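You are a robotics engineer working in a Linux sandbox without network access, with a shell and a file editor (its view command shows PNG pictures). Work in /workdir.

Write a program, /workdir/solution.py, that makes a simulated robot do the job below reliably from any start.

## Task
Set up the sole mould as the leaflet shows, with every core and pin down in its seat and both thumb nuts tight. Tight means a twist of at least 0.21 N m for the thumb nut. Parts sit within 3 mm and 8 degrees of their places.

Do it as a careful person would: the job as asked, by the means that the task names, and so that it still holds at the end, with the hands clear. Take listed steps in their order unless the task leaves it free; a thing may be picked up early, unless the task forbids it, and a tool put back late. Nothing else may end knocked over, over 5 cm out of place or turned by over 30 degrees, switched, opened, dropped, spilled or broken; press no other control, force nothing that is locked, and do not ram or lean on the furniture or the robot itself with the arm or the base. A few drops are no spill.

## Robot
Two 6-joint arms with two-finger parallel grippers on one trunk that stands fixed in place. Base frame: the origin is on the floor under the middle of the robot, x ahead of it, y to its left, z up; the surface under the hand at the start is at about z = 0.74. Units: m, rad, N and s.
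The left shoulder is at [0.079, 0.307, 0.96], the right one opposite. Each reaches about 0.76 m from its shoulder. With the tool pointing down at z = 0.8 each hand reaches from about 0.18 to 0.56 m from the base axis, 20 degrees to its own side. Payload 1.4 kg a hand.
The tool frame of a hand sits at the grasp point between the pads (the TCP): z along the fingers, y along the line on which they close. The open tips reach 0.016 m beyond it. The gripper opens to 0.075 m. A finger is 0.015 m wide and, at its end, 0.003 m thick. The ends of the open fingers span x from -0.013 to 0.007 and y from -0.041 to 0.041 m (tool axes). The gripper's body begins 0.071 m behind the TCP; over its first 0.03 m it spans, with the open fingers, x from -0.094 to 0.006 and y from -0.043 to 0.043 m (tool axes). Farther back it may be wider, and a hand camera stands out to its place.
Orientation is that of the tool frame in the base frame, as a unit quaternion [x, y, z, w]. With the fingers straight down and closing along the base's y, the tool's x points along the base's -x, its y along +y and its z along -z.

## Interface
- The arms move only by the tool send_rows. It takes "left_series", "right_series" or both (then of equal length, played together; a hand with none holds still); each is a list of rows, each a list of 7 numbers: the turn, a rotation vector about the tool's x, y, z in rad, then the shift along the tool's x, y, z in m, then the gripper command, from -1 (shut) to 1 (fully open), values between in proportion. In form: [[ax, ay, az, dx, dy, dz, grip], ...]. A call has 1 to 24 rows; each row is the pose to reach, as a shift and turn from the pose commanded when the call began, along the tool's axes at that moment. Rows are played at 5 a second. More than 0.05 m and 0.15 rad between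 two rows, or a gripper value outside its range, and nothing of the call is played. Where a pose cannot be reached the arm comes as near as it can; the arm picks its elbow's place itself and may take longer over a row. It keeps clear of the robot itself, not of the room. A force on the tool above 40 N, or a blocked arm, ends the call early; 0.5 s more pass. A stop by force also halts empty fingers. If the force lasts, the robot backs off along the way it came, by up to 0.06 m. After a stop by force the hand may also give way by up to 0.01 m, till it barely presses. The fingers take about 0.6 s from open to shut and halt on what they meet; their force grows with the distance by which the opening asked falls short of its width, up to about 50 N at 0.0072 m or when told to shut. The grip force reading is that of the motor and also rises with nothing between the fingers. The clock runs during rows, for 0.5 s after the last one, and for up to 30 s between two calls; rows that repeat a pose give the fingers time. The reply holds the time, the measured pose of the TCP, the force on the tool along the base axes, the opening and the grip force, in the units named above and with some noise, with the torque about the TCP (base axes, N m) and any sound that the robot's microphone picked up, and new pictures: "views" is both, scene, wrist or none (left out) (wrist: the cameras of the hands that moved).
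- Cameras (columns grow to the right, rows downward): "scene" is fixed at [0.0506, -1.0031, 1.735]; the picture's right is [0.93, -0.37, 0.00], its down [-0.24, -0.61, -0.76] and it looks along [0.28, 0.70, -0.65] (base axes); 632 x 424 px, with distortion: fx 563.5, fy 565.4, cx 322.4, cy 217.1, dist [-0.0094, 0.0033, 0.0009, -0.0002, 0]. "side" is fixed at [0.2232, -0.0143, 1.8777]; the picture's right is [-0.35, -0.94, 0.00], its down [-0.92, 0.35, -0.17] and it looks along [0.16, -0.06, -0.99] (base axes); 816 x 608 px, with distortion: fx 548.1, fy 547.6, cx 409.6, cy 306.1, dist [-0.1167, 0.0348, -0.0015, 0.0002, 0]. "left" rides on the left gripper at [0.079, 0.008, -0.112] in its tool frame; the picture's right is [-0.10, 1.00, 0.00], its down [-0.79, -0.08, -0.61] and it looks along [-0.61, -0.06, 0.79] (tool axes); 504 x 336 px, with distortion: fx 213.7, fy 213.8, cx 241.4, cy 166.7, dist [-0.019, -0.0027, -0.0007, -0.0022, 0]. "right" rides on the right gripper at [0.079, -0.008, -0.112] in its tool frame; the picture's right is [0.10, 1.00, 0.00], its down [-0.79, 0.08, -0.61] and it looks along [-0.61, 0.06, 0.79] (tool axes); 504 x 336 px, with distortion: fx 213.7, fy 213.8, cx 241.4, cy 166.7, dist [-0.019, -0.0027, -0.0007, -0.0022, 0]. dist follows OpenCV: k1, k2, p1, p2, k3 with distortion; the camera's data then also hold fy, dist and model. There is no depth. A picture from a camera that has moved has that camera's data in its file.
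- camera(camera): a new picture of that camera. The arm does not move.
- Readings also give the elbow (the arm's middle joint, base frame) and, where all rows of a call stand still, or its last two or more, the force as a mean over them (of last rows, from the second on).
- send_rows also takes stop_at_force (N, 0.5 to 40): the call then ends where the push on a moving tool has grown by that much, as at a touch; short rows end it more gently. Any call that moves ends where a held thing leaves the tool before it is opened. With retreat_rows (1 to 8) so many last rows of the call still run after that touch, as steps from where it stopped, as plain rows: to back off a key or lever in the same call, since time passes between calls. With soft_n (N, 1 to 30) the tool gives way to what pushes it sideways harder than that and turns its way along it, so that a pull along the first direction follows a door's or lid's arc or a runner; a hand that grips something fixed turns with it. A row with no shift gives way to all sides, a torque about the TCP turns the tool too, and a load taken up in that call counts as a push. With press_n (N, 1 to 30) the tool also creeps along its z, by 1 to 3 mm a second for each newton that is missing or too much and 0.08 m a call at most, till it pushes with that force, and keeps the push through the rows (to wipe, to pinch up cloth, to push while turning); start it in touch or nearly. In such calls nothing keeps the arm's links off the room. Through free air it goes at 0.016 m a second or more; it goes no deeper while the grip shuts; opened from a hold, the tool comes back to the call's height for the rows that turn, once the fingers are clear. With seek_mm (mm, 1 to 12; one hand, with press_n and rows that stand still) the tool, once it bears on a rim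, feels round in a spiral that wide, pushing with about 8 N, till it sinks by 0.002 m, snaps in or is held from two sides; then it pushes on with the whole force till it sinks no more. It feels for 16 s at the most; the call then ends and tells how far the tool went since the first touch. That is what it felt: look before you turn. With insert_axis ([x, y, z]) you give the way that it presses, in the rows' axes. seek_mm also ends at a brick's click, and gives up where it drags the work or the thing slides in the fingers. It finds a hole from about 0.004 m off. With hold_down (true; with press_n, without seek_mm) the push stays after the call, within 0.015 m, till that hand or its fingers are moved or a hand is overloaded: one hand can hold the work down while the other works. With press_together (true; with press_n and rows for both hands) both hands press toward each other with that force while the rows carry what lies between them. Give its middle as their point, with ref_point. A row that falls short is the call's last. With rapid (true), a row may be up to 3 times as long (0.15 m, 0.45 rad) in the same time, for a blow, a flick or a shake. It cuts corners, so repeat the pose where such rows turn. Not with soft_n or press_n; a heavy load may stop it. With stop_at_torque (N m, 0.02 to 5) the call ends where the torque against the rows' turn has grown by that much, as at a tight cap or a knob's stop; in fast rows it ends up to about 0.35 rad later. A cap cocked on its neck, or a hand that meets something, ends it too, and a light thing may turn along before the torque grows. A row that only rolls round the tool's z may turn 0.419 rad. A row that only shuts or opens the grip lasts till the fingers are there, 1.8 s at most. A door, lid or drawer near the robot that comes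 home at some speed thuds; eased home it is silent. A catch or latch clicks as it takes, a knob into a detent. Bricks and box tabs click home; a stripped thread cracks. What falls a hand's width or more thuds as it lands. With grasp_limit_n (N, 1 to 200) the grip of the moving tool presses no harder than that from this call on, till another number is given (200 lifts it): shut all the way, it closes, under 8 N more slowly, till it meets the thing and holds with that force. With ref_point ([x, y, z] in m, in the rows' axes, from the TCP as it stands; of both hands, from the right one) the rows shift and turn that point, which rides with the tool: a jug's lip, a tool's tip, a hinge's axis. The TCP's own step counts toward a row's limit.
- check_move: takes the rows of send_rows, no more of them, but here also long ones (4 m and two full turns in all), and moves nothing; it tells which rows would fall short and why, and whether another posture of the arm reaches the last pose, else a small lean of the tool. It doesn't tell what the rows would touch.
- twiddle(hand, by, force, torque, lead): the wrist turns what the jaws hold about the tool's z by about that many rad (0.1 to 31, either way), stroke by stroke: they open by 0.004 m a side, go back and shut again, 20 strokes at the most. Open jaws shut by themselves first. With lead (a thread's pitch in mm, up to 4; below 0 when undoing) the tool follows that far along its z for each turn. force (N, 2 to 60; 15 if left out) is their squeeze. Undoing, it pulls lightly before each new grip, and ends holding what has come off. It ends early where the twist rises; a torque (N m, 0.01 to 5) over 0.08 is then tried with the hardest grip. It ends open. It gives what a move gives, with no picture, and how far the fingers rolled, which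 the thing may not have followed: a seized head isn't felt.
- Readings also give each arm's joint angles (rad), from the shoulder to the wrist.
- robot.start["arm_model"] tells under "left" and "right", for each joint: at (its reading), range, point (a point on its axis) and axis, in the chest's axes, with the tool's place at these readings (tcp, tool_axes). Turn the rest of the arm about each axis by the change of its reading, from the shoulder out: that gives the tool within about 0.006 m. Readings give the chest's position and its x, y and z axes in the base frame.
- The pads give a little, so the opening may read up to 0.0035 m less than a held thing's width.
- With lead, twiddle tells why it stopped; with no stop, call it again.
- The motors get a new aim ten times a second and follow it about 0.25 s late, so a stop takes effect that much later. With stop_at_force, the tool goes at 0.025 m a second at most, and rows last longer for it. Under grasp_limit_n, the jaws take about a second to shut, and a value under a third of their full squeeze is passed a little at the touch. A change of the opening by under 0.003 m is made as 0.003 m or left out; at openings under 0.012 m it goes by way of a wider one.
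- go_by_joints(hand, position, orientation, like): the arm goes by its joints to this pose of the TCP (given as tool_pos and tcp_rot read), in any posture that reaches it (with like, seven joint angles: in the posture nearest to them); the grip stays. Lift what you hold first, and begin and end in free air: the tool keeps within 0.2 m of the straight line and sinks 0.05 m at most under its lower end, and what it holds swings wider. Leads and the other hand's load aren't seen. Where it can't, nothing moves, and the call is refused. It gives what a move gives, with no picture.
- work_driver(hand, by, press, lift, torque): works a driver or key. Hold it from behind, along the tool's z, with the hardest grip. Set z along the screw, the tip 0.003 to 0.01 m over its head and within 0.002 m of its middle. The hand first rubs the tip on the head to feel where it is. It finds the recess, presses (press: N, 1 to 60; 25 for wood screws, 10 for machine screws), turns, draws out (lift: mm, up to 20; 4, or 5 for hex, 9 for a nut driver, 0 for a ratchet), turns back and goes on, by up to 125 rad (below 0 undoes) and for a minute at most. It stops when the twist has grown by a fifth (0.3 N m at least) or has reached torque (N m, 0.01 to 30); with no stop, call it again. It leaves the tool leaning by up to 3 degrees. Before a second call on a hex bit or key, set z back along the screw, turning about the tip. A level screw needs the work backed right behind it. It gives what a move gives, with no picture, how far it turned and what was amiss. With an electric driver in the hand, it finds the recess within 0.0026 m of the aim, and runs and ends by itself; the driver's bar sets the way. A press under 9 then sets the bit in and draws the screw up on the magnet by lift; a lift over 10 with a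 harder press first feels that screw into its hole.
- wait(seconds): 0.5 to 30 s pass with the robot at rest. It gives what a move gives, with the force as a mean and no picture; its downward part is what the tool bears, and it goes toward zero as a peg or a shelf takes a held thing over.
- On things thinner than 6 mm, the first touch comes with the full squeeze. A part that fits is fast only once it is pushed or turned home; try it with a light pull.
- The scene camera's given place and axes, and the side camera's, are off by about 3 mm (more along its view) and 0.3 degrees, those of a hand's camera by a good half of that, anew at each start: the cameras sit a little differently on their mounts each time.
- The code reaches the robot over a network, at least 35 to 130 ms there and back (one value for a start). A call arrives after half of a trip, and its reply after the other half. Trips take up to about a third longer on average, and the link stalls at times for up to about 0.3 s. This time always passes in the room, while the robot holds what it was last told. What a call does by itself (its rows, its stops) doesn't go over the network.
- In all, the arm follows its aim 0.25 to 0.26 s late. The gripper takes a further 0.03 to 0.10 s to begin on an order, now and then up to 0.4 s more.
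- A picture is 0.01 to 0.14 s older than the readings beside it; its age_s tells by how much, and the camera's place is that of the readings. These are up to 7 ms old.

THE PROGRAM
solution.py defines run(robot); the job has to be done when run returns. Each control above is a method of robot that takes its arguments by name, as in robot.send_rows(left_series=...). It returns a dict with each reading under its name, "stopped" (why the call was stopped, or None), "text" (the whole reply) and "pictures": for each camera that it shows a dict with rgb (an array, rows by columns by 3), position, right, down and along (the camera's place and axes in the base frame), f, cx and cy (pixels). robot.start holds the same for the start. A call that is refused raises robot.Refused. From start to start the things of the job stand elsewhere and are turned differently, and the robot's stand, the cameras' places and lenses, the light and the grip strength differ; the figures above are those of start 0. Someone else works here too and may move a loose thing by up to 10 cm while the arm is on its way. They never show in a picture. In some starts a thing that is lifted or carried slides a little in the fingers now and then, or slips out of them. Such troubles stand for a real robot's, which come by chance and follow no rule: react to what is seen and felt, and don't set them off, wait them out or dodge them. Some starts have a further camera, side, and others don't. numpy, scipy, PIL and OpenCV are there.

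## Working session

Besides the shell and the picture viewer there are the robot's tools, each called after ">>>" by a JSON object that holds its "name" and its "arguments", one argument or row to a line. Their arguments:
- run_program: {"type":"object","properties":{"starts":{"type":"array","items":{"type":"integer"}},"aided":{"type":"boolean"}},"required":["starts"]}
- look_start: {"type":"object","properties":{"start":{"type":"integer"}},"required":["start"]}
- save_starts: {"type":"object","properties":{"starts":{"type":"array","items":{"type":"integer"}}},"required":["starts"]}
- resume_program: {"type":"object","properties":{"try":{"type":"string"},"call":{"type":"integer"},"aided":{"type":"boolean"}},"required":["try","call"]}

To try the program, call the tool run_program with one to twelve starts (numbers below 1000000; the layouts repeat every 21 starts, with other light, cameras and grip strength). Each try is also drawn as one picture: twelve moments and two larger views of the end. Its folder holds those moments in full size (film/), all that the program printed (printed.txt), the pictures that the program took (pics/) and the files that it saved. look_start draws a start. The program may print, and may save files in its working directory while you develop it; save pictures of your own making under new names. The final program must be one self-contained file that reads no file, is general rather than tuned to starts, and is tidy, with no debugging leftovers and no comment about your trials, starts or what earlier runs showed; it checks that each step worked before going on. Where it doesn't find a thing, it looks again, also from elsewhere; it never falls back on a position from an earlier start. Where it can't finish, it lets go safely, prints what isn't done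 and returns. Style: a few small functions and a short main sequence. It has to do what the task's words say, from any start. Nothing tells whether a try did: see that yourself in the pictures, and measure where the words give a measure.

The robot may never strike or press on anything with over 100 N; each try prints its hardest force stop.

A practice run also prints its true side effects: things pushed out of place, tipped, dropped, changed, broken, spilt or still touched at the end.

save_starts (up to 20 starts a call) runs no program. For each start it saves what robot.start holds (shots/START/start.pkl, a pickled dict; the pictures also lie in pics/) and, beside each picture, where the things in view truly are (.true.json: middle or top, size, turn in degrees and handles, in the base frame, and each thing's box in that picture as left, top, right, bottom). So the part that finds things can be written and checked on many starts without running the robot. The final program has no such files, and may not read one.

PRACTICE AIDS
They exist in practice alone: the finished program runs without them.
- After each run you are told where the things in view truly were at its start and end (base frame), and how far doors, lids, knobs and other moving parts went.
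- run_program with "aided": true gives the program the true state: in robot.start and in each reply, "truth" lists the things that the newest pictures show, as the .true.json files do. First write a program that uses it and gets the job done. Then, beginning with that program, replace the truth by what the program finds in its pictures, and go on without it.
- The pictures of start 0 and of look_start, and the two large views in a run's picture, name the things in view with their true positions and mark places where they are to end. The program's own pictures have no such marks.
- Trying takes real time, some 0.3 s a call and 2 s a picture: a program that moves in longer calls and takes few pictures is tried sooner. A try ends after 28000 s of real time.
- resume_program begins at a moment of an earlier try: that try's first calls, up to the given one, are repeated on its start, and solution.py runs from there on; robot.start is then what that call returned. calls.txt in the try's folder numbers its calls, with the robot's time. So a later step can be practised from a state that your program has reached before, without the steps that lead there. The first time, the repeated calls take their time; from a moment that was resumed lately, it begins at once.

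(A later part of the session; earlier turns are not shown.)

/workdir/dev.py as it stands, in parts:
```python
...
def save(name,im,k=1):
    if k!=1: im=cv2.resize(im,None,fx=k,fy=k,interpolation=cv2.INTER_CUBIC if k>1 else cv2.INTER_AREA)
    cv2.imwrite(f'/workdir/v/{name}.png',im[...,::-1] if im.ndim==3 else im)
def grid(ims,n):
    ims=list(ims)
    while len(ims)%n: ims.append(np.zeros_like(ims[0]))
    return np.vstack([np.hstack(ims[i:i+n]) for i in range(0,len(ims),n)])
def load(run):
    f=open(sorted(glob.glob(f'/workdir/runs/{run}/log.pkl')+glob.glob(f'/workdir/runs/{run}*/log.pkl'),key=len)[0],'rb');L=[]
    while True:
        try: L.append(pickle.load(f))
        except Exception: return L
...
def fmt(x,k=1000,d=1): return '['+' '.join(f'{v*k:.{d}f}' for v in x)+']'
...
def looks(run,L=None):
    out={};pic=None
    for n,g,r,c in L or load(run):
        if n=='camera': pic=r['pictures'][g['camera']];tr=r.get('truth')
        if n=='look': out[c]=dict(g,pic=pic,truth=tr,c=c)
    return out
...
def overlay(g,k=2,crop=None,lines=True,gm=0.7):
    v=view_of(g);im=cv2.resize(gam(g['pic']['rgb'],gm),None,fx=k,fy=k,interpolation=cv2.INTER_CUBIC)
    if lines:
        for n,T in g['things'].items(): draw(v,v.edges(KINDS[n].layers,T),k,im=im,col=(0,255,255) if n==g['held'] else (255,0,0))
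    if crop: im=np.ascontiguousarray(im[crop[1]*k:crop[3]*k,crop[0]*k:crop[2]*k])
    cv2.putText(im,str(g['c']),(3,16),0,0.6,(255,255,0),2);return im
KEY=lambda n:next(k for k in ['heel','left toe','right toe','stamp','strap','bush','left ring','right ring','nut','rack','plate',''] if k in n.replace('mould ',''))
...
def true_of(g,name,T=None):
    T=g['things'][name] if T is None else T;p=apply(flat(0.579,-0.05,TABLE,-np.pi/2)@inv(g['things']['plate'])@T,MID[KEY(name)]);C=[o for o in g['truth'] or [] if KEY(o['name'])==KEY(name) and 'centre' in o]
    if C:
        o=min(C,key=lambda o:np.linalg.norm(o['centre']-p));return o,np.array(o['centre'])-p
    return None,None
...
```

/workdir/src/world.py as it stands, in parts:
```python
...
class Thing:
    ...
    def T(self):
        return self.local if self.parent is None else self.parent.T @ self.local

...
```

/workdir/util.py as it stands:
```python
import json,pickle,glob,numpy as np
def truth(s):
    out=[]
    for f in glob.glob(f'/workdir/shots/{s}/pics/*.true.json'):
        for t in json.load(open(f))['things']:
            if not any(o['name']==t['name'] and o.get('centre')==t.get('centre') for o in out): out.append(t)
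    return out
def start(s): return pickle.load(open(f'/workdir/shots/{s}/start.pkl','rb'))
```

>>> {"name": "run_program", "arguments": {
  "starts": [0,2,4,6,10,14,1,3,5,7,9,12],
  "aided": true
}}

```text
start 0: the program ran to its end; ended at 2548 s after 1679 calls; force stops 2, the hardest at 40 N; side effects: none; picture: runs/011_start0/film.png
truly, at the start (base frame, m): heel core middle [0.394, 0.298, 0.75], turned -113.0 degrees; left toe core middle [0.573, 0.394, 0.749], turned -110.0 degrees; size stamp middle [0.51, -0.391, 0.761], turned -115.0 degrees; strap pin middle [0.55, -0.409, 0.761], turned -115.0 degrees; strap pin middle [0.533, -0.445, 0.761], turned -115.0 degrees; left mould ring middle [0.469, 0.168, 0.749], turned -100.0 degrees; heel core middle [0.461, 0.294, 0.75], turned -86.0 degrees; right toe core middle [0.563, 0.312, 0.749], turned -101.0 degrees; size stamp middle [0.493, -0.427, 0.761], turned -115.0 degrees; strap pin middle [0.586, -0.426, 0.761], turned -115.0 degrees; strap pin middle [0.569, -0.462, 0.761], turned -115.0 degrees; right mould ring middle [0.558, -0.253, 0.749], turned -97.0 degrees; sprue bush middle [0.616, -0.462, 0.76], turned -115.0 degrees; thumb nut middle [0.66, 0.232, 0.747], turned -95.0 degrees; thumb nut middle [0.783, 0.235, 0.747], turned -55.0 degrees; pin rack middle [0.558, -0.435, 0.75], turned -115.0 degrees
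truly, at the end (base frame, m): heel core middle [0.436, 0.166, 0.75], turned -106.0 degrees; left toe core middle [0.632, 0.019, 0.775], turned -90.0 degrees; size stamp middle [0.561, 0.019, 0.773], turned -91.0 degrees; strap pin middle [0.587, -0.001, 0.773], turned -89.0 degrees; strap pin middle [0.587, 0.039, 0.773], turned -88.0 degrees; left mould ring middle [0.578, 0.019, 0.781], turned -90.0 degrees; heel core middle [0.524, 0.019, 0.776], turned -89.0 degrees; right toe core middle [0.629, -0.132, 0.782], turned -88.0 degrees; size stamp middle [0.561, -0.119, 0.773], turned -89.0 degrees; strap pin middle [0.587, -0.139, 0.773], turned -90.0 degrees; strap pin middle [0.587, -0.099, 0.773], turned -90.0 degrees; right mould ring middle [0.576, -0.123, 0.792], turned -92.0 degrees; sprue bush middle [0.555, -0.05, 0.772], turned -97.0 degrees; thumb nut middle [0.477, -0.119, 0.794], turned -141.0 degrees; thumb nut middle [0.688, 0.243, 0.747], turned -63.0 degrees; pin rack middle [0.56, -0.436, 0.75], turned -115.0 degrees

start 2: the program ran to its end; ended at 1105 s after 726 calls; force stops 0; side effects: none; picture: runs/011_start2/film.png
truly, at the start (base frame, m): heel core middle [0.424, 0.265, 0.75], turned -90.0 degrees; left toe core middle [0.579, 0.392, 0.749], turned -57.0 degrees; size stamp middle [0.402, -0.382, 0.761], turned -99.0 degrees; strap pin middle [0.445, -0.389, 0.761], turned -99.0 degrees; strap pin middle [0.439, -0.429, 0.761], turned -99.0 degrees; left mould ring middle [0.581, 0.153, 0.749], turned -93.0 degrees; heel core middle [0.441, 0.355, 0.75], turned -55.0 degrees; right toe core middle [0.585, 0.273, 0.749], turned -90.0 degrees; size stamp middle [0.395, -0.422, 0.761], turned -99.0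 degrees; strap pin middle [0.484, -0.396, 0.761], turned -99.0 degrees; strap pin middle [0.478, -0.435, 0.761], turned -99.0 degrees; right mould ring middle [0.491, -0.256, 0.749], turned -90.0 degrees; sprue bush middle [0.523, -0.423, 0.76], turned -99.0 degrees; thumb nut middle [0.72, 0.307, 0.747], turned -90.0 degrees; thumb nut middle [0.712, 0.382, 0.747], turned -98.0 degrees; pin rack middle [0.46, -0.412, 0.75], turned -99.0 degrees
truly, at the end (base frame, m): heel core middle [0.525, 0.019, 0.776], turned -90.0 degrees; left toe core middle [0.632, 0.019, 0.775], turned -90.0 degrees; size stamp middle [0.561, 0.019, 0.773], turned -90.0 degrees; strap pin middle [0.587, -0.001, 0.773], turned -89.0 degrees; strap pin middle [0.587, 0.039, 0.773], turned -92.0 degrees; left mould ring middle [0.577, 0.019, 0.781], turned -90.0 degrees; heel core middle [0.525, -0.119, 0.776], turned -90.0 degrees; right toe core middle [0.632, -0.119, 0.775], turned -90.0 degrees; size stamp middle [0.561, -0.119, 0.773], turned -89.0 degrees; strap pin middle [0.587, -0.139, 0.773], turned -89.0 degrees; strap pin middle [0.587, -0.099, 0.773], turned -89.0 degrees; right mould ring middle [0.577, -0.119, 0.781], turned -90.0 degrees; sprue bush middle [0.555, -0.05, 0.772], turned -92.0 degrees; thumb nut middle [0.477, -0.119, 0.791], turned -161.0 degrees; thumb nut middle [0.477, 0.019, 0.791], turned 165.0 degrees; pin rack middle [0.463, -0.413, 0.75], turned -100.0 degrees

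start 4: the program ran to its end; ended at 2061 s after 1369 calls; force stops 1, the hardest at 40 N; side effects: none; picture: runs/011_start4/film.png
truly, at the start (base frame, m): heel core middle [0.493, 0.278, 0.75], turned -101.0 degrees; left toe core middle [0.571, 0.377, 0.749], turned -99.0 degrees; size stamp middle [0.471, -0.449, 0.761], turned -69.0 degrees; strap pin middle [0.512, -0.433, 0.761], turned -69.0 degrees; strap pin middle [0.527, -0.471, 0.761], turned -69.0 degrees; left mould ring middle [0.506, 0.169, 0.749], turned -98.0 degrees; heel core middle [0.387, 0.287, 0.75], turned -49.0 degrees; right toe core middle [0.575, 0.292, 0.749], turned -114.0 degrees; size stamp middle [0.485, -0.486, 0.761], turned -69.0 degrees; strap pin middle [0.55, -0.419, 0.761], turned -69.0 degrees; strap pin middle [0.564, -0.456, 0.761], turned -69.0 degrees; right mould ring middle [0.658, -0.293, 0.749], turned -85.0 degrees; sprue bush middle [0.596, -0.423, 0.76], turned -69.0 degrees; thumb nut middle [0.669, 0.255, 0.747], turned -81.0 degrees; thumb nut middle [0.67, 0.333, 0.747], turned -71.0 degrees; pin rack middle [0.536, -0.446, 0.75], turned -69.0 degrees
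truly, at the end (base frame, m): heel core middle [0.525, -0.119, 0.776], turned -90.0 degrees; left toe core middle [0.632, 0.019, 0.775], turned -90.0 degrees; size stamp middle [0.561, 0.019, 0.773], turned -90.0 degrees; strap pin middle [0.587, 0.039, 0.773], turned -90.0 degrees; strap pin middle [0.587, -0.001, 0.773], turned -89.0 degrees; left mould ring middle [0.579, 0.062, 0.795], turned -109.0 degrees; heel core middle [0.525, 0.019, 0.776], turned -90.0 degrees; right toe core middle [0.632, -0.119, 0.775], turned -91.0 degrees; size stamp middle [0.561, -0.119, 0.773], turned -89.0 degrees; strap pin middle [0.587, -0.099, 0.773], turned -86.0 degrees; strap pin middle [0.587, -0.139, 0.773], turned -32.0 degrees; right mould ring middle [0.721, -0.32, 0.749], turned -83.0 degrees; sprue bush middle [0.555, -0.05, 0.772], turned -30.0 degrees; thumb nut middle [0.477, 0.019, 0.791], turned -104.0 degrees; thumb nut middle [0.477, -0.119, 0.791], turned -144.0 degrees; pin rack middle [0.538, -0.446, 0.75], turned -68.0 degrees

start 6: the program ran to its end; ended at 1097 s after 773 calls; force stops 0; side effects: none; picture: runs/011_start6/film.png
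truly, at the start (base frame, m): heel core middle [0.41, 0.268, 0.75], turned -99.0 degrees; left toe core middle [0.574, 0.384, 0.749], turned -88.0 degrees; size stamp middle [0.496, -0.457, 0.761], turned -63.0 degrees; strap pin middle [0.535, -0.436, 0.761], turned -63.0 degrees; strap pin middle [0.553, -0.472, 0.761], turned -63.0 degrees; left mould ring middle [0.526, 0.177, 0.749], turned -90.0 degrees; heel core middle [0.459, 0.367, 0.75], turned -43.0 degrees; right toe core middle [0.575, 0.305, 0.749], turned -109.0 degrees; size stamp middle [0.514, -0.492, 0.761], turned -63.0 degrees; strap pin middle [0.571, -0.418, 0.761], turned -63.0 degrees; strap pin middle [0.589, -0.454, 0.761], turned -63.0 degrees; right mould ring middle [0.46, -0.266, 0.749], turned -112.0 degrees; sprue bush middle [0.617, -0.417, 0.76], turned -63.0 degrees; thumb nut middle [0.692, 0.298, 0.747], turned -83.0 degrees; thumb nut middle [0.663, 0.397, 0.747], turned -81.0 degrees; pin rack middle [0.56, -0.446, 0.75], turned -63.0 degrees
truly, at the end (base frame, m): heel core middle [0.524, 0.019, 0.776], turned -91.0 degrees; left toe core middle [0.633, 0.019, 0.775], turned -91.0 degrees; size stamp middle [0.561, 0.019, 0.773], turned -96.0 degrees; strap pin middle [0.587, 0.039, 0.773], turned 0.0 degrees; strap pin middle [0.587, -0.001, 0.773], turned -15.0 degrees; left mould ring middle [0.578, 0.019, 0.781], turned -90.0 degrees; heel core middle [0.525, -0.118, 0.776], turned -90.0 degrees; right toe core middle [0.632, -0.119, 0.775], turned -90.0 degrees; size stamp middle [0.561, -0.119, 0.773], turned -89.0 degrees; strap pin middle [0.587, -0.099, 0.773], turned -29.0 degrees; strap pin middle [0.587, -0.139, 0.773], turned -31.0 degrees; right mould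 ring middle [0.577, -0.119, 0.781], turned -90.0 degrees; sprue bush middle [0.556, -0.05, 0.772], turned -16.0 degrees; thumb nut middle [0.477, -0.119, 0.791], turned -152.0 degrees; thumb nut middle [0.477, 0.019, 0.791], turned -119.0 degrees; pin rack middle [0.56, -0.445, 0.75], turned -63.0 degrees

start 10: the program ran to its end; ended at 1254 s after 845 calls; force stops 0; side effects: none; picture: runs/011_start10/film.png
truly, at the start (base frame, m): heel core middle [0.369, 0.181, 0.75], turned -98.0 degrees; left toe core middle [0.586, 0.389, 0.749], turned -80.0 degrees; size stamp middle [0.362, -0.409, 0.761], turned -86.0 degrees; strap pin middle [0.406, -0.406, 0.761], turned -86.0 degrees; strap pin middle [0.408, -0.446, 0.761], turned -86.0 degrees; left mould ring middle [0.681, 0.158, 0.749], turned -87.0 degrees; heel core middle [0.448, 0.224, 0.75], turned -90.0 degrees; right toe core middle [0.549, 0.281, 0.749], turned -100.0 degrees; size stamp middle [0.364, -0.449, 0.761], turned -86.0 degrees; strap pin middle [0.445, -0.404, 0.761], turned -86.0 degrees; strap pin middle [0.448, -0.443, 0.761], turned -86.0 degrees; right mould ring middle [0.583, -0.303, 0.749], turned -90.0 degrees; sprue bush middle [0.489, -0.421, 0.76], turned -86.0 degrees; thumb nut middle [0.761, 0.258, 0.747], turned -84.0 degrees; thumb nut middle [0.755, 0.37, 0.747], turned -94.0 degrees; pin rack middle [0.425, -0.425, 0.75], turned -86.0 degrees
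truly, at the end (base frame, m): heel core middle [0.524, 0.019, 0.776], turned -91.0 degrees; left toe core middle [0.633, 0.019, 0.775], turned -91.0 degrees; size stamp middle [0.561, 0.019, 0.773], turned -89.0 degrees; strap pin middle [0.587, 0.039, 0.773], turned -91.0 degrees; strap pin middle [0.587, -0.001, 0.773], turned -92.0 degrees; left mould ring middle [0.578, 0.018, 0.781], turned -90.0 degrees; heel core middle [0.525, -0.119, 0.776], turned -90.0 degrees; right toe core middle [0.632, -0.119, 0.775], turned -90.0 degrees; size stamp middle [0.561, -0.119, 0.773], turned -89.0 degrees; strap pin middle [0.587, -0.099, 0.773], turned -90.0 degrees; strap pin middle [0.587, -0.139, 0.773], turned -90.0 degrees; right mould ring middle [0.577, -0.118, 0.781], turned -90.0 degrees; sprue bush middle [0.555, -0.05, 0.772], turned -90.0 degrees; thumb nut middle [0.477, -0.119, 0.791], turned -153.0 degrees; thumb nut middle [0.477, 0.019, 0.791], turned 159.0 degrees; pin rack middle [0.424, -0.42, 0.75], turned -88.0 degrees

start 14: the program ran to its end; ended at 1005 s after 656 calls; force stops 0; side effects: none; picture: runs/011_start14/film.png
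truly, at the start (base frame, m): heel core middle [0.464, 0.275, 0.75], turned -86.0 degrees; left toe core middle [0.563, 0.401, 0.749], turned -94.0 degrees; size stamp middle [0.464, -0.416, 0.761], turned -94.0 degrees; strap pin middle [0.508, -0.419, 0.761], turned -94.0 degrees; strap pin middle [0.505, -0.459, 0.761], turned -94.0 degrees; left mould ring middle [0.554, 0.181, 0.749], turned -90.0 degrees; heel core middle [0.467, 0.405, 0.75], turned -77.0 degrees; right toe core middle [0.575, 0.284, 0.749], turned -103.0 degrees; size stamp middle [0.461, -0.456, 0.761], turned -94.0 degrees; strap pin middle [0.548, -0.422, 0.761], turned -94.0 degrees; strap pin middle [0.545, -0.462, 0.761], turned -94.0 degrees; right mould ring middle [0.467, -0.269, 0.749], turned -104.0 degrees; sprue bush middle [0.588, -0.445, 0.76], turned -94.0 degrees; thumb nut middle [0.773, 0.193, 0.747], turned -63.0 degrees; thumb nut middle [0.678, 0.317, 0.747], turned -111.0 degrees; pin rack middle [0.524, -0.44, 0.75], turned -94.0 degrees
truly, at the end (base frame, m): heel core middle [0.524, 0.019, 0.776], turned -90.0 degrees; left toe core middle [0.633, 0.019, 0.775], turned -90.0 degrees; size stamp middle [0.561, 0.019, 0.773], turned -88.0 degrees; strap pin middle [0.587, -0.001, 0.773], turned -93.0 degrees; strap pin middle [0.587, 0.039, 0.773], turned -90.0 degrees; left mould ring middle [0.578, 0.018, 0.781], turned -90.0 degrees; heel core middle [0.525, -0.119, 0.776], turned -91.0 degrees; right toe core middle [0.633, -0.119, 0.775], turned -90.0 degrees; size stamp middle [0.561, -0.119, 0.773], turned -90.0 degrees; strap pin middle [0.587, -0.139, 0.773], turned -91.0 degrees; strap pin middle [0.587, -0.099, 0.773], turned -90.0 degrees; right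 mould ring middle [0.578, -0.119, 0.781], turned -90.0 degrees; sprue bush middle [0.555, -0.05, 0.772], turned -90.0 degrees; thumb nut middle [0.755, 0.2, 0.747], turned -67.0 degrees; thumb nut middle [0.477, 0.019, 0.791], turned -152.0 degrees; pin rack middle [0.526, -0.445, 0.75], turned -93.0 degrees

start 1: the program ran to its end; ended at 1386 s after 966 calls; force stops 0; side effects: none; picture: runs/011_start1/film.png
truly, at the start (base frame, m): heel core middle [0.395, 0.269, 0.75], turned -86.0 degrees; left toe core middle [0.56, 0.416, 0.749], turned -86.0 degrees; size stamp middle [0.413, -0.392, 0.761], turned -111.0 degrees; strap pin middle [0.454, -0.408, 0.761], turned -111.0 degrees; strap pin middle [0.44, -0.446, 0.761], turned -111.0 degrees; left mould ring middle [0.504, 0.158, 0.749], turned -101.0 degrees; heel core middle [0.476, 0.367, 0.75], turned -72.0 degrees; right toe core middle [0.566, 0.283, 0.749], turned -116.0 degrees; size stamp middle [0.399, -0.43, 0.761], turned -111.0 degrees; strap pin middle [0.492, -0.423, 0.761], turned -111.0 degrees; strap pin middle [0.477, -0.46, 0.761], turned -111.0 degrees; right mould ring middle [0.573, -0.268, 0.749], turned -104.0 degrees; sprue bush middle [0.523, -0.457, 0.76], turned -111.0 degrees; thumb nut middle [0.637, 0.282, 0.747], turned -100.0 degrees; thumb nut middle [0.79, 0.242, 0.747], turned -88.0 degrees; pin rack middle [0.464, -0.434, 0.75], turned -111.0 degrees
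truly, at the end (base frame, m): heel core middle [0.525, 0.019, 0.776], turned -90.0 degrees; left toe core middle [0.531, 0.408, 0.749], turned -95.0 degrees; size stamp middle [0.561, 0.019, 0.773], turned -89.0 degrees; strap pin middle [0.587, -0.001, 0.773], turned -89.0 degrees; strap pin middle [0.587, 0.039, 0.773], turned -89.0 degrees; left mould ring middle [0.578, 0.019, 0.781], turned -90.0 degrees; heel core middle [0.525, -0.119, 0.776], turned -91.0 degrees; right toe core middle [0.632, -0.119, 0.775], turned -90.0 degrees; size stamp middle [0.561, -0.119, 0.773], turned -88.0 degrees; strap pin middle [0.587, -0.139, 0.773], turned -90.0 degrees; strap pin middle [0.587, -0.099, 0.773], turned -88.0 degrees; right mould ring middle [0.578, -0.119, 0.781], turned -90.0 degrees; sprue bush middle [0.555, -0.05, 0.772], turned -91.0 degrees; thumb nut middle [0.477, 0.019, 0.791], turned -149.0 degrees; thumb nut middle [0.793, 0.243, 0.747], turned -80.0 degrees; pin rack middle [0.465, -0.43, 0.75], turned -112.0 degrees

start 3: the program ran to its end; ended at 1037 s after 731 calls; force stops 0; side effects: none; picture: runs/011_start3/film.png
truly, at the start (base frame, m): heel core middle [0.497, 0.26, 0.75], turned -123.0 degrees; left toe core middle [0.556, 0.39, 0.749], turned -95.0 degrees; size stamp middle [0.415, -0.412, 0.761], turned -98.0 degrees; strap pin middle [0.459, -0.419, 0.761], turned -98.0 degrees; strap pin middle [0.453, -0.458, 0.761], turned -98.0 degrees; left mould ring middle [0.603, 0.145, 0.749], turned -82.0 degrees; heel core middle [0.374, 0.372, 0.75], turned -66.0 degrees; right toe core middle [0.581, 0.278, 0.749], turned -77.0 degrees; size stamp middle [0.41, -0.452, 0.761], turned -98.0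 degrees; strap pin middle [0.498, -0.425, 0.761], turned -98.0 degrees; strap pin middle [0.493, -0.464, 0.761], turned -98.0 degrees; right mould ring middle [0.602, -0.271, 0.749], turned -107.0 degrees; sprue bush middle [0.537, -0.45, 0.76], turned -98.0 degrees; thumb nut middle [0.744, 0.285, 0.747], turned -113.0 degrees; thumb nut middle [0.76, 0.34, 0.747], turned -69.0 degrees; pin rack middle [0.474, -0.441, 0.75], turned -98.0 degrees
truly, at the end (base frame, m): heel core middle [0.524, 0.019, 0.776], turned -90.0 degrees; left toe core middle [0.632, 0.019, 0.775], turned -90.0 degrees; size stamp middle [0.561, 0.019, 0.773], turned -88.0 degrees; strap pin middle [0.587, -0.001, 0.773], turned -90.0 degrees; strap pin middle [0.587, 0.039, 0.773], turned -91.0 degrees; left mould ring middle [0.577, 0.019, 0.781], turned -90.0 degrees; heel core middle [0.524, -0.119, 0.776], turned -91.0 degrees; right toe core middle [0.632, -0.119, 0.775], turned -91.0 degrees; size stamp middle [0.561, -0.119, 0.773], turned -87.0 degrees; strap pin middle [0.587, -0.139, 0.773], turned -90.0 degrees; strap pin middle [0.587, -0.099, 0.773], turned -91.0 degrees; right mould ring middle [0.577, -0.118, 0.781], turned -90.0 degrees; sprue bush middle [0.555, -0.05, 0.772], turned -91.0 degrees; thumb nut middle [0.477, 0.019, 0.791], turned -165.0 degrees; thumb nut middle [0.346, -0.099, 0.747], turned 142.0 degrees; pin rack middle [0.475, -0.439, 0.75], turned -99.0 degrees

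start 5: the program ran to its end; ended at 1404 s after 873 calls; force stops 0; side effects: none; picture: runs/011_start5/film.png
truly, at the start (base frame, m): heel core middle [0.369, 0.263, 0.75], turned -112.0 degrees; left toe core middle [0.572, 0.406, 0.749], turned -108.0 degrees; size stamp middle [0.377, -0.418, 0.761], turned -67.0 degrees; strap pin middle [0.418, -0.401, 0.761], turned -67.0 degrees; strap pin middle [0.433, -0.438, 0.761], turned -67.0 degrees; left mould ring middle [0.609, 0.151, 0.749], turned -78.0 degrees; heel core middle [0.406, 0.374, 0.75], turned -95.0 degrees; right toe core middle [0.548, 0.317, 0.749], turned -98.0 degrees; size stamp middle [0.393, -0.454, 0.761], turned -67.0 degrees; strap pin middle [0.455, -0.385, 0.761], turned -67.0 degrees; strap pin middle [0.47, -0.422, 0.761], turned -67.0 degrees; right mould ring middle [0.602, -0.269, 0.749], turned -88.0 degrees; sprue bush middle [0.501, -0.387, 0.76], turned -67.0 degrees; thumb nut middle [0.698, 0.296, 0.747], turned -65.0 degrees; thumb nut middle [0.772, 0.367, 0.747], turned -117.0 degrees; pin rack middle [0.442, -0.412, 0.75], turned -67.0 degrees
truly, at the end (base frame, m): heel core middle [0.524, -0.119, 0.776], turned -91.0 degrees; left toe core middle [0.632, 0.019, 0.775], turned -90.0 degrees; size stamp middle [0.561, 0.019, 0.773], turned -90.0 degrees; strap pin middle [0.587, 0.039, 0.773], turned -90.0 degrees; strap pin middle [0.587, -0.001, 0.773], turned -90.0 degrees; left mould ring middle [0.577, 0.019, 0.781], turned -90.0 degrees; heel core middle [0.524, 0.019, 0.776], turned -90.0 degrees; right toe core middle [0.632, -0.119, 0.775], turned -90.0 degrees; size stamp middle [0.561, -0.119, 0.773], turned -88.0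 degrees; strap pin middle [0.587, -0.099, 0.773], turned -89.0 degrees; strap pin middle [0.587, -0.139, 0.773], turned -89.0 degrees; right mould ring middle [0.578, -0.119, 0.781], turned -90.0 degrees; sprue bush middle [0.555, -0.05, 0.772], turned -92.0 degrees; thumb nut middle [0.477, 0.019, 0.791], turned -106.0 degrees; thumb nut middle [0.477, -0.119, 0.791], turned 178.0 degrees; pin rack middle [0.44, -0.409, 0.75], turned -68.0 degrees

start 7: the program ran to its end; ended at 949 s after 726 calls; force stops 0; side effects: none; picture: runs/011_start7/film.png
truly, at the start (base frame, m): heel core middle [0.398, 0.151, 0.75], turned -95.0 degrees; left toe core middle [0.555, 0.397, 0.749], turned -80.0 degrees; size stamp middle [0.495, -0.471, 0.761], turned -61.0 degrees; strap pin middle [0.533, -0.45, 0.761], turned -61.0 degrees; strap pin middle [0.553, -0.485, 0.761], turned -61.0 degrees; left mould ring middle [0.571, 0.147, 0.749], turned -93.0 degrees; heel core middle [0.418, 0.312, 0.75], turned -39.0 degrees; right toe core middle [0.559, 0.303, 0.749], turned -102.0 degrees; size stamp middle [0.514, -0.506, 0.761], turned -61.0 degrees; strap pin middle [0.568, -0.43, 0.761], turned -61.0 degrees; strap pin middle [0.588, -0.465, 0.761], turned -61.0 degrees; right mould ring middle [0.48, -0.3, 0.749], turned -95.0 degrees; sprue bush middle [0.615, -0.427, 0.76], turned -61.0 degrees; thumb nut middle [0.73, 0.307, 0.747], turned -91.0 degrees; thumb nut middle [0.678, 0.371, 0.747], turned -103.0 degrees; pin rack middle [0.559, -0.459, 0.75], turned -61.0 degrees
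truly, at the end (base frame, m): heel core middle [0.525, -0.119, 0.776], turned -89.0 degrees; left toe core middle [0.632, 0.019, 0.775], turned -90.0 degrees; size stamp middle [0.561, 0.018, 0.773], turned -89.0 degrees; strap pin middle [0.587, 0.039, 0.773], turned -35.0 degrees; strap pin middle [0.587, -0.001, 0.773], turned -14.0 degrees; left mould ring middle [0.577, 0.014, 0.791], turned -92.0 degrees; heel core middle [0.525, 0.019, 0.776], turned -90.0 degrees; right toe core middle [0.632, -0.119, 0.775], turned -90.0 degrees; size stamp middle [0.561, -0.119, 0.773], turned -87.0 degrees; strap pin middle [0.587, -0.099, 0.773], turned -30.0 degrees; strap pin middle [0.587, -0.139, 0.773], turned -31.0 degrees; right mould ring middle [0.577, -0.119, 0.781], turned -90.0 degrees; sprue bush middle [0.555, -0.05, 0.772], turned -15.0 degrees; thumb nut middle [0.73, 0.307, 0.747], turned -91.0 degrees; thumb nut middle [0.657, 0.342, 0.747], turned -103.0 degrees; pin rack middle [0.559, -0.459, 0.75], turned -60.0 degrees

start 9: the program ran to its end; ended at 1400 s after 865 calls; force stops 0; side effects: none; picture: runs/011_start9/film.png
truly, at the start (base frame, m): heel core middle [0.394, 0.195, 0.75], turned -105.0 degrees; left toe core middle [0.564, 0.373, 0.749], turned -85.0 degrees; size stamp middle [0.48, -0.396, 0.761], turned -117.0 degrees; strap pin middle [0.519, -0.416, 0.761], turned -117.0 degrees; strap pin middle [0.501, -0.452, 0.761], turned -117.0 degrees; left mould ring middle [0.587, 0.167, 0.749], turned -80.0 degrees; heel core middle [0.36, 0.267, 0.75], turned -71.0 degrees; right toe core middle [0.577, 0.289, 0.749], turned -100.0 degrees; size stamp middle [0.462, -0.432, 0.761], turned -117.0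 degrees; strap pin middle [0.555, -0.434, 0.761], turned -117.0 degrees; strap pin middle [0.537, -0.47, 0.761], turned -117.0 degrees; right mould ring middle [0.524, -0.296, 0.749], turned -94.0 degrees; sprue bush middle [0.584, -0.47, 0.76], turned -117.0 degrees; thumb nut middle [0.752, 0.255, 0.747], turned -67.0 degrees; thumb nut middle [0.703, 0.334, 0.747], turned -122.0 degrees; pin rack middle [0.526, -0.442, 0.75], turned -117.0 degrees
truly, at the end (base frame, m): heel core middle [0.525, -0.119, 0.776], turned -91.0 degrees; left toe core middle [0.632, 0.019, 0.775], turned -90.0 degrees; size stamp middle [0.561, 0.019, 0.773], turned -90.0 degrees; strap pin middle [0.587, -0.001, 0.773], turned -92.0 degrees; strap pin middle [0.587, 0.039, 0.773], turned -90.0 degrees; left mould ring middle [0.578, 0.018, 0.781], turned -90.0 degrees; heel core middle [0.524, 0.019, 0.776], turned -91.0 degrees; right toe core middle [0.632, -0.119, 0.775], turned -90.0 degrees; size stamp middle [0.561, -0.119, 0.773], turned -91.0 degrees; strap pin middle [0.587, -0.139, 0.773], turned -88.0 degrees; strap pin middle [0.587, -0.099, 0.773], turned -90.0 degrees; right mould ring middle [0.577, -0.119, 0.781], turned -90.0 degrees; sprue bush middle [0.584, -0.468, 0.76], turned -120.0 degrees; thumb nut middle [0.477, -0.119, 0.799], turned -112.0 degrees; thumb nut middle [0.477, 0.019, 0.791], turned -165.0 degrees; pin rack middle [0.527, -0.439, 0.75], turned -117.0 degrees

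start 12: the program ran to its end; ended at 1554 s after 1039 calls; force stops 0; side effects: none; picture: runs/011_start12/film.png
truly, at the start (base frame, m): heel core middle [0.39, 0.225, 0.75], turned -136.0 degrees; left toe core middle [0.58, 0.396, 0.749], turned -53.0 degrees; size stamp middle [0.472, -0.393, 0.761], turned -120.0 degrees; strap pin middle [0.51, -0.416, 0.761], turned -120.0 degrees; strap pin middle [0.49, -0.45, 0.761], turned -120.0 degrees; left mould ring middle [0.567, 0.16, 0.749], turned -84.0 degrees; heel core middle [0.415, 0.384, 0.75], turned -96.0 degrees; right toe core middle [0.553, 0.28, 0.749], turned -82.0 degrees; size stamp middle [0.452, -0.428, 0.761], turned -120.0 degrees; strap pin middle [0.545, -0.436, 0.761], turned -120.0 degrees; strap pin middle [0.525, -0.47, 0.761], turned -120.0 degrees; right mould ring middle [0.592, -0.242, 0.749], turned -99.0 degrees; sprue bush middle [0.571, -0.474, 0.76], turned -120.0 degrees; thumb nut middle [0.684, 0.258, 0.747], turned -91.0 degrees; thumb nut middle [0.654, 0.32, 0.747], turned -52.0 degrees; pin rack middle [0.516, -0.442, 0.75], turned -120.0 degrees
truly, at the end (base frame, m): heel core middle [0.524, 0.019, 0.776], turned -91.0 degrees; left toe core middle [0.632, 0.019, 0.775], turned -90.0 degrees; size stamp middle [0.561, 0.019, 0.773], turned -88.0 degrees; strap pin middle [0.587, -0.001, 0.773], turned -88.0 degrees; strap pin middle [0.587, 0.039, 0.773], turned -88.0 degrees; left mould ring middle [0.577, 0.019, 0.781], turned -90.0 degrees; heel core middle [0.525, -0.118, 0.776], turned -90.0 degrees; right toe core middle [0.632, -0.119, 0.775], turned -90.0 degrees; size stamp middle [0.561, -0.119, 0.773], turned -88.0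 degrees; strap pin middle [0.587, -0.139, 0.773], turned -90.0 degrees; strap pin middle [0.587, -0.099, 0.773], turned -92.0 degrees; right mould ring middle [0.577, -0.118, 0.781], turned -90.0 degrees; sprue bush middle [0.555, -0.05, 0.772], turned -90.0 degrees; thumb nut middle [0.477, -0.119, 0.791], turned -130.0 degrees; thumb nut middle [0.477, 0.019, 0.791], turned -109.0 degrees; pin rack middle [0.518, -0.438, 0.75], turned -121.0 degrees
```

```bash
cd /workdir; cat >> dev.py <<'E'
def troubles(pat,extra='slid'):
    for d in sorted(glob.glob(f'/workdir/runs/{pat}_start*'),key=lambda d:int(d.split('start')[-1].split('_')[0])):
        L=load(d.split('/')[-1]);out=[];last=None
        for n,g,r,c in L:
            t=None
            if r and n!='start' and r.get('heard'): t=f"<{r['heard']}>"
            if n=='trouble': t=f"{KEY(g['thing'])}: {g['text'].split('): ')[-1][:28]}"
            if n=='slid' and 'slid' in extra: t=f"SLID {KEY(g['thing'])} {g['near']:.2f}>{g['far']:.2f} {fmt(g['by'],1000,0)}"
            if t: out.append(f'{c}' if t==last else f'| {c} {t}');last=t
        print(d.split('/')[-1],*out)
E
python3 - <<'E'
exec(open('/workdir/dev.py').read())
troubles('011')
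E
```

```text
011_start0 | 82 heel: the held thing left the tool | 113 heel: it is not where it was 146 179 212 | 229 left toe: the held thing left the tool | 327 right toe: the force on the tool passed | 365 right toe: it is nowhere to be seen 401 437 | 544 SLID strap 0.00>0.68 [-1 -1 -3 -3 4 0] | 729 SLID right ring 0.19>0.95 [2 -0 3 -11 -202 3] | 757 nut: the jaws didn't close on it | 782 SLID nut 0.57>0.94 [-7 1 4 -10 -39 -1] | 1124 nut: it doesn't get tight | 1449 nut: the held thing left the tool | 1463 nut: the force on the tool passed
011_start1 | 822 nut: it doesn't get tight | 909 nut: it is not where it was 923 937 951 965
011_start2
011_start3 | 86 SLID heel 0.20>0.89 [0 1 -6 9 -6 -0] | 291 SLID strap 0.00>0.66 [-2 -1 -2 -5 10 -0] | 319 SLID strap 0.00>0.57 [-2 -1 -5 -1 3 0]
011_start4 | 84 SLID heel 0.22>0.90 [0 1 -7 13 -1 -2] | 288 strap: the held thing left the tool | 326 strap: it is nowhere to be seen 362 400 436 | 638 left ring: it doesn't go into its seat | 674 left ring: it is nowhere to be seen 712 750 788 | 792 right ring: it is not where it was | 873 nut: the jaws didn't close on it 897 921 | 937 SLID nut 0.16>0.77 [7 -4 10 -16 -30 -0] | 1166 nut: the force on the tool passed
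011_start5 | 31 heel: it is not where it was | 858 nut: it doesn't get tight
011_start6 | 60 heel: it is not where it was | 196 SLID stamp 0.51>0.77 [-1 0 -2 0 57 -0] | 200 SLID stamp 0.44>0.66 [3 0 0 7 53 -0] | 215 SLID stamp 0.67>0.96 [2 0 8 -4 -34 1] | 220 SLID stamp 0.20>0.65 [-2 -0 -8 -1 126 -2]
011_start7 | 95 SLID heel 0.32>0.95 [1 -0 -3 26 -1 2] | 127 left toe: the held thing left the tool | 201 right toe: the held thing left the tool | 261 SLID stamp 0.52>0.74 [-0 -0 -3 -1 63 -0] | 465 SLID left ring 0.38>0.81 [-1 0 -3 51 23 -15] | 493 SLID left ring 0.42>0.79 [-1 0 0 3 79 -16] | 495 SLID left ring 0.60>0.80 [-0 0 -1 41 36 -4] | 526 SLID left ring 0.11>0.76 [-3 0 1 -18 153 -33] | 555 SLID left ring 0.15>0.71 [0 -1 2 -46 -103 -26] | 599 nut: it is not where it was 610 621 632 | 660 nut: the jaws didn't close on it 684 | 691 nut: it is not where it was 702 713 724
011_start9 | 317 bush: the held thing left the tool | 355 bush: it is nowhere to be seen 391 427 463 | 756 nut: it doesn't go into its seat | 792 nut: it is nowhere to be seen 828 864
011_start10 | 297 SLID strap 0.00>0.70 [-2 -1 -5 -2 6 0]
011_start12 | 112 left toe: it is not where it was | 314 SLID strap 0.00>0.68 [-2 -1 -6 -2 0 0]
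011_start14 | 78 heel: it is not where it was | 599 nut: it is not where it was 613 627 641 655
```

```bash
cd /workdir; python3 - <<'E'
exec(open('/workdir/dev.py').read())
ims=[]
for s,cs in ((0,(544,729,782)),(3,(86,291,319)),(4,(84,937)),(6,(196,215)),(7,(95,261,465,493,526)),(10,(297,))):
    L=load(f'011_start{s}');LK=looks(None,L);took=[(c,g) for n,g,r,c in L if n=='took']
    for c in cs:
        c0,t=[x for x in took if x[0]<=c][-1];g=LK[c];T=g['tool']@t['local'];o,d=true_of(g,t['thing'],T)
        p=max(k for k in LK if k<c);gp=LK[p];op,dp=true_of(gp,t['thing'],gp['tool']@t['local'])
        print(s,c,t['thing'],'took',c0,'z',round(T[2,3],3),'true-grasp',o and fmt(d),o and o['tilt'],'prev',p,op and fmt(dp),op and op['tilt'])
        ims.append(overlay(g,2,(150,40,350,210),gm=0.55))
save('a',grid(ims,4))
E
```

```text
0 544 left strap pin of the left sole took 528 z 0.757 true-grasp [-0.7 -0.3 0.6] 0 prev 541 [-0.9 -0.5 0.3] 0
0 729 right ring took 705 z 0.784 true-grasp [-0.4 -0.2 2.4] 7 prev 726 [-0.4 0.0 0.5] 1
0 782 right thumb nut took 780 z 0.77 true-grasp [-13.7 2.6 6.4] 2 prev 780 [-12.7 2.4 6.5] 1
3 86 right heel core took 81 z 0.823 true-grasp [0.8 -0.2 -5.6] 1 prev 83 [0.2 0.5 -0.1] 0
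3 291 left strap pin of the left sole took 277 z 0.757 true-grasp [-0.9 -0.3 0.7] 1 prev 288 [-0.7 -0.0 0.6] 0
3 319 right strap pin of the right sole took 303 z 0.757 true-grasp [-0.9 0.0 1.0] 1 prev 316 [-1.3 -0.5 1.0] 1
4 84 left heel core took 79 z 0.825 true-grasp [0.6 0.3 -5.9] 1 prev 81 [0.3 -0.2 0.7] 0
4 937 right thumb nut took 932 z 0.813 true-grasp [6.0 -3.1 10.2] 2 prev 934 [7.0 -1.5 8.9] 2
6 196 left size stamp took 187 z 0.777 true-grasp [0.0 0.5 -0.3] 0 prev 194 [0.2 0.5 0.3] 0
6 215 left size stamp took 187 z 0.759 true-grasp [-0.3 0.1 -0.1] 6 prev 213 [-0.5 0.0 -0.2] 6
7 95 right heel core took 88 z 0.779 true-grasp [0.3 0.1 -3.5] 1 prev 93 [0.4 -0.5 -3.4] 1
7 261 left size stamp took 248 z 0.776 true-grasp [0.2 0.5 -0.3] 1 prev 259 [0.1 0.6 0.3] 0
7 465 left ring took 460 z 0.828 true-grasp [-0.1 -0.0 -3.2] 2 prev 462 [-0.3 -0.5 -0.5] 2
7 493 left ring took 460 z 0.793 true-grasp [-0.7 0.2 -2.5] 3 prev 489 [-0.4 -0.4 -3.0] 1
7 526 left ring took 460 z 0.793 true-grasp [-2.6 -0.3 -2.7] 4 prev 522 [-1.1 0.2 -4.8] 1
10 297 left strap pin of the right sole took 279 z 0.757 true-grasp [-0.7 -0.2 0.7] 1 prev 294 [-0.5 -0.7 0.7] 0
```

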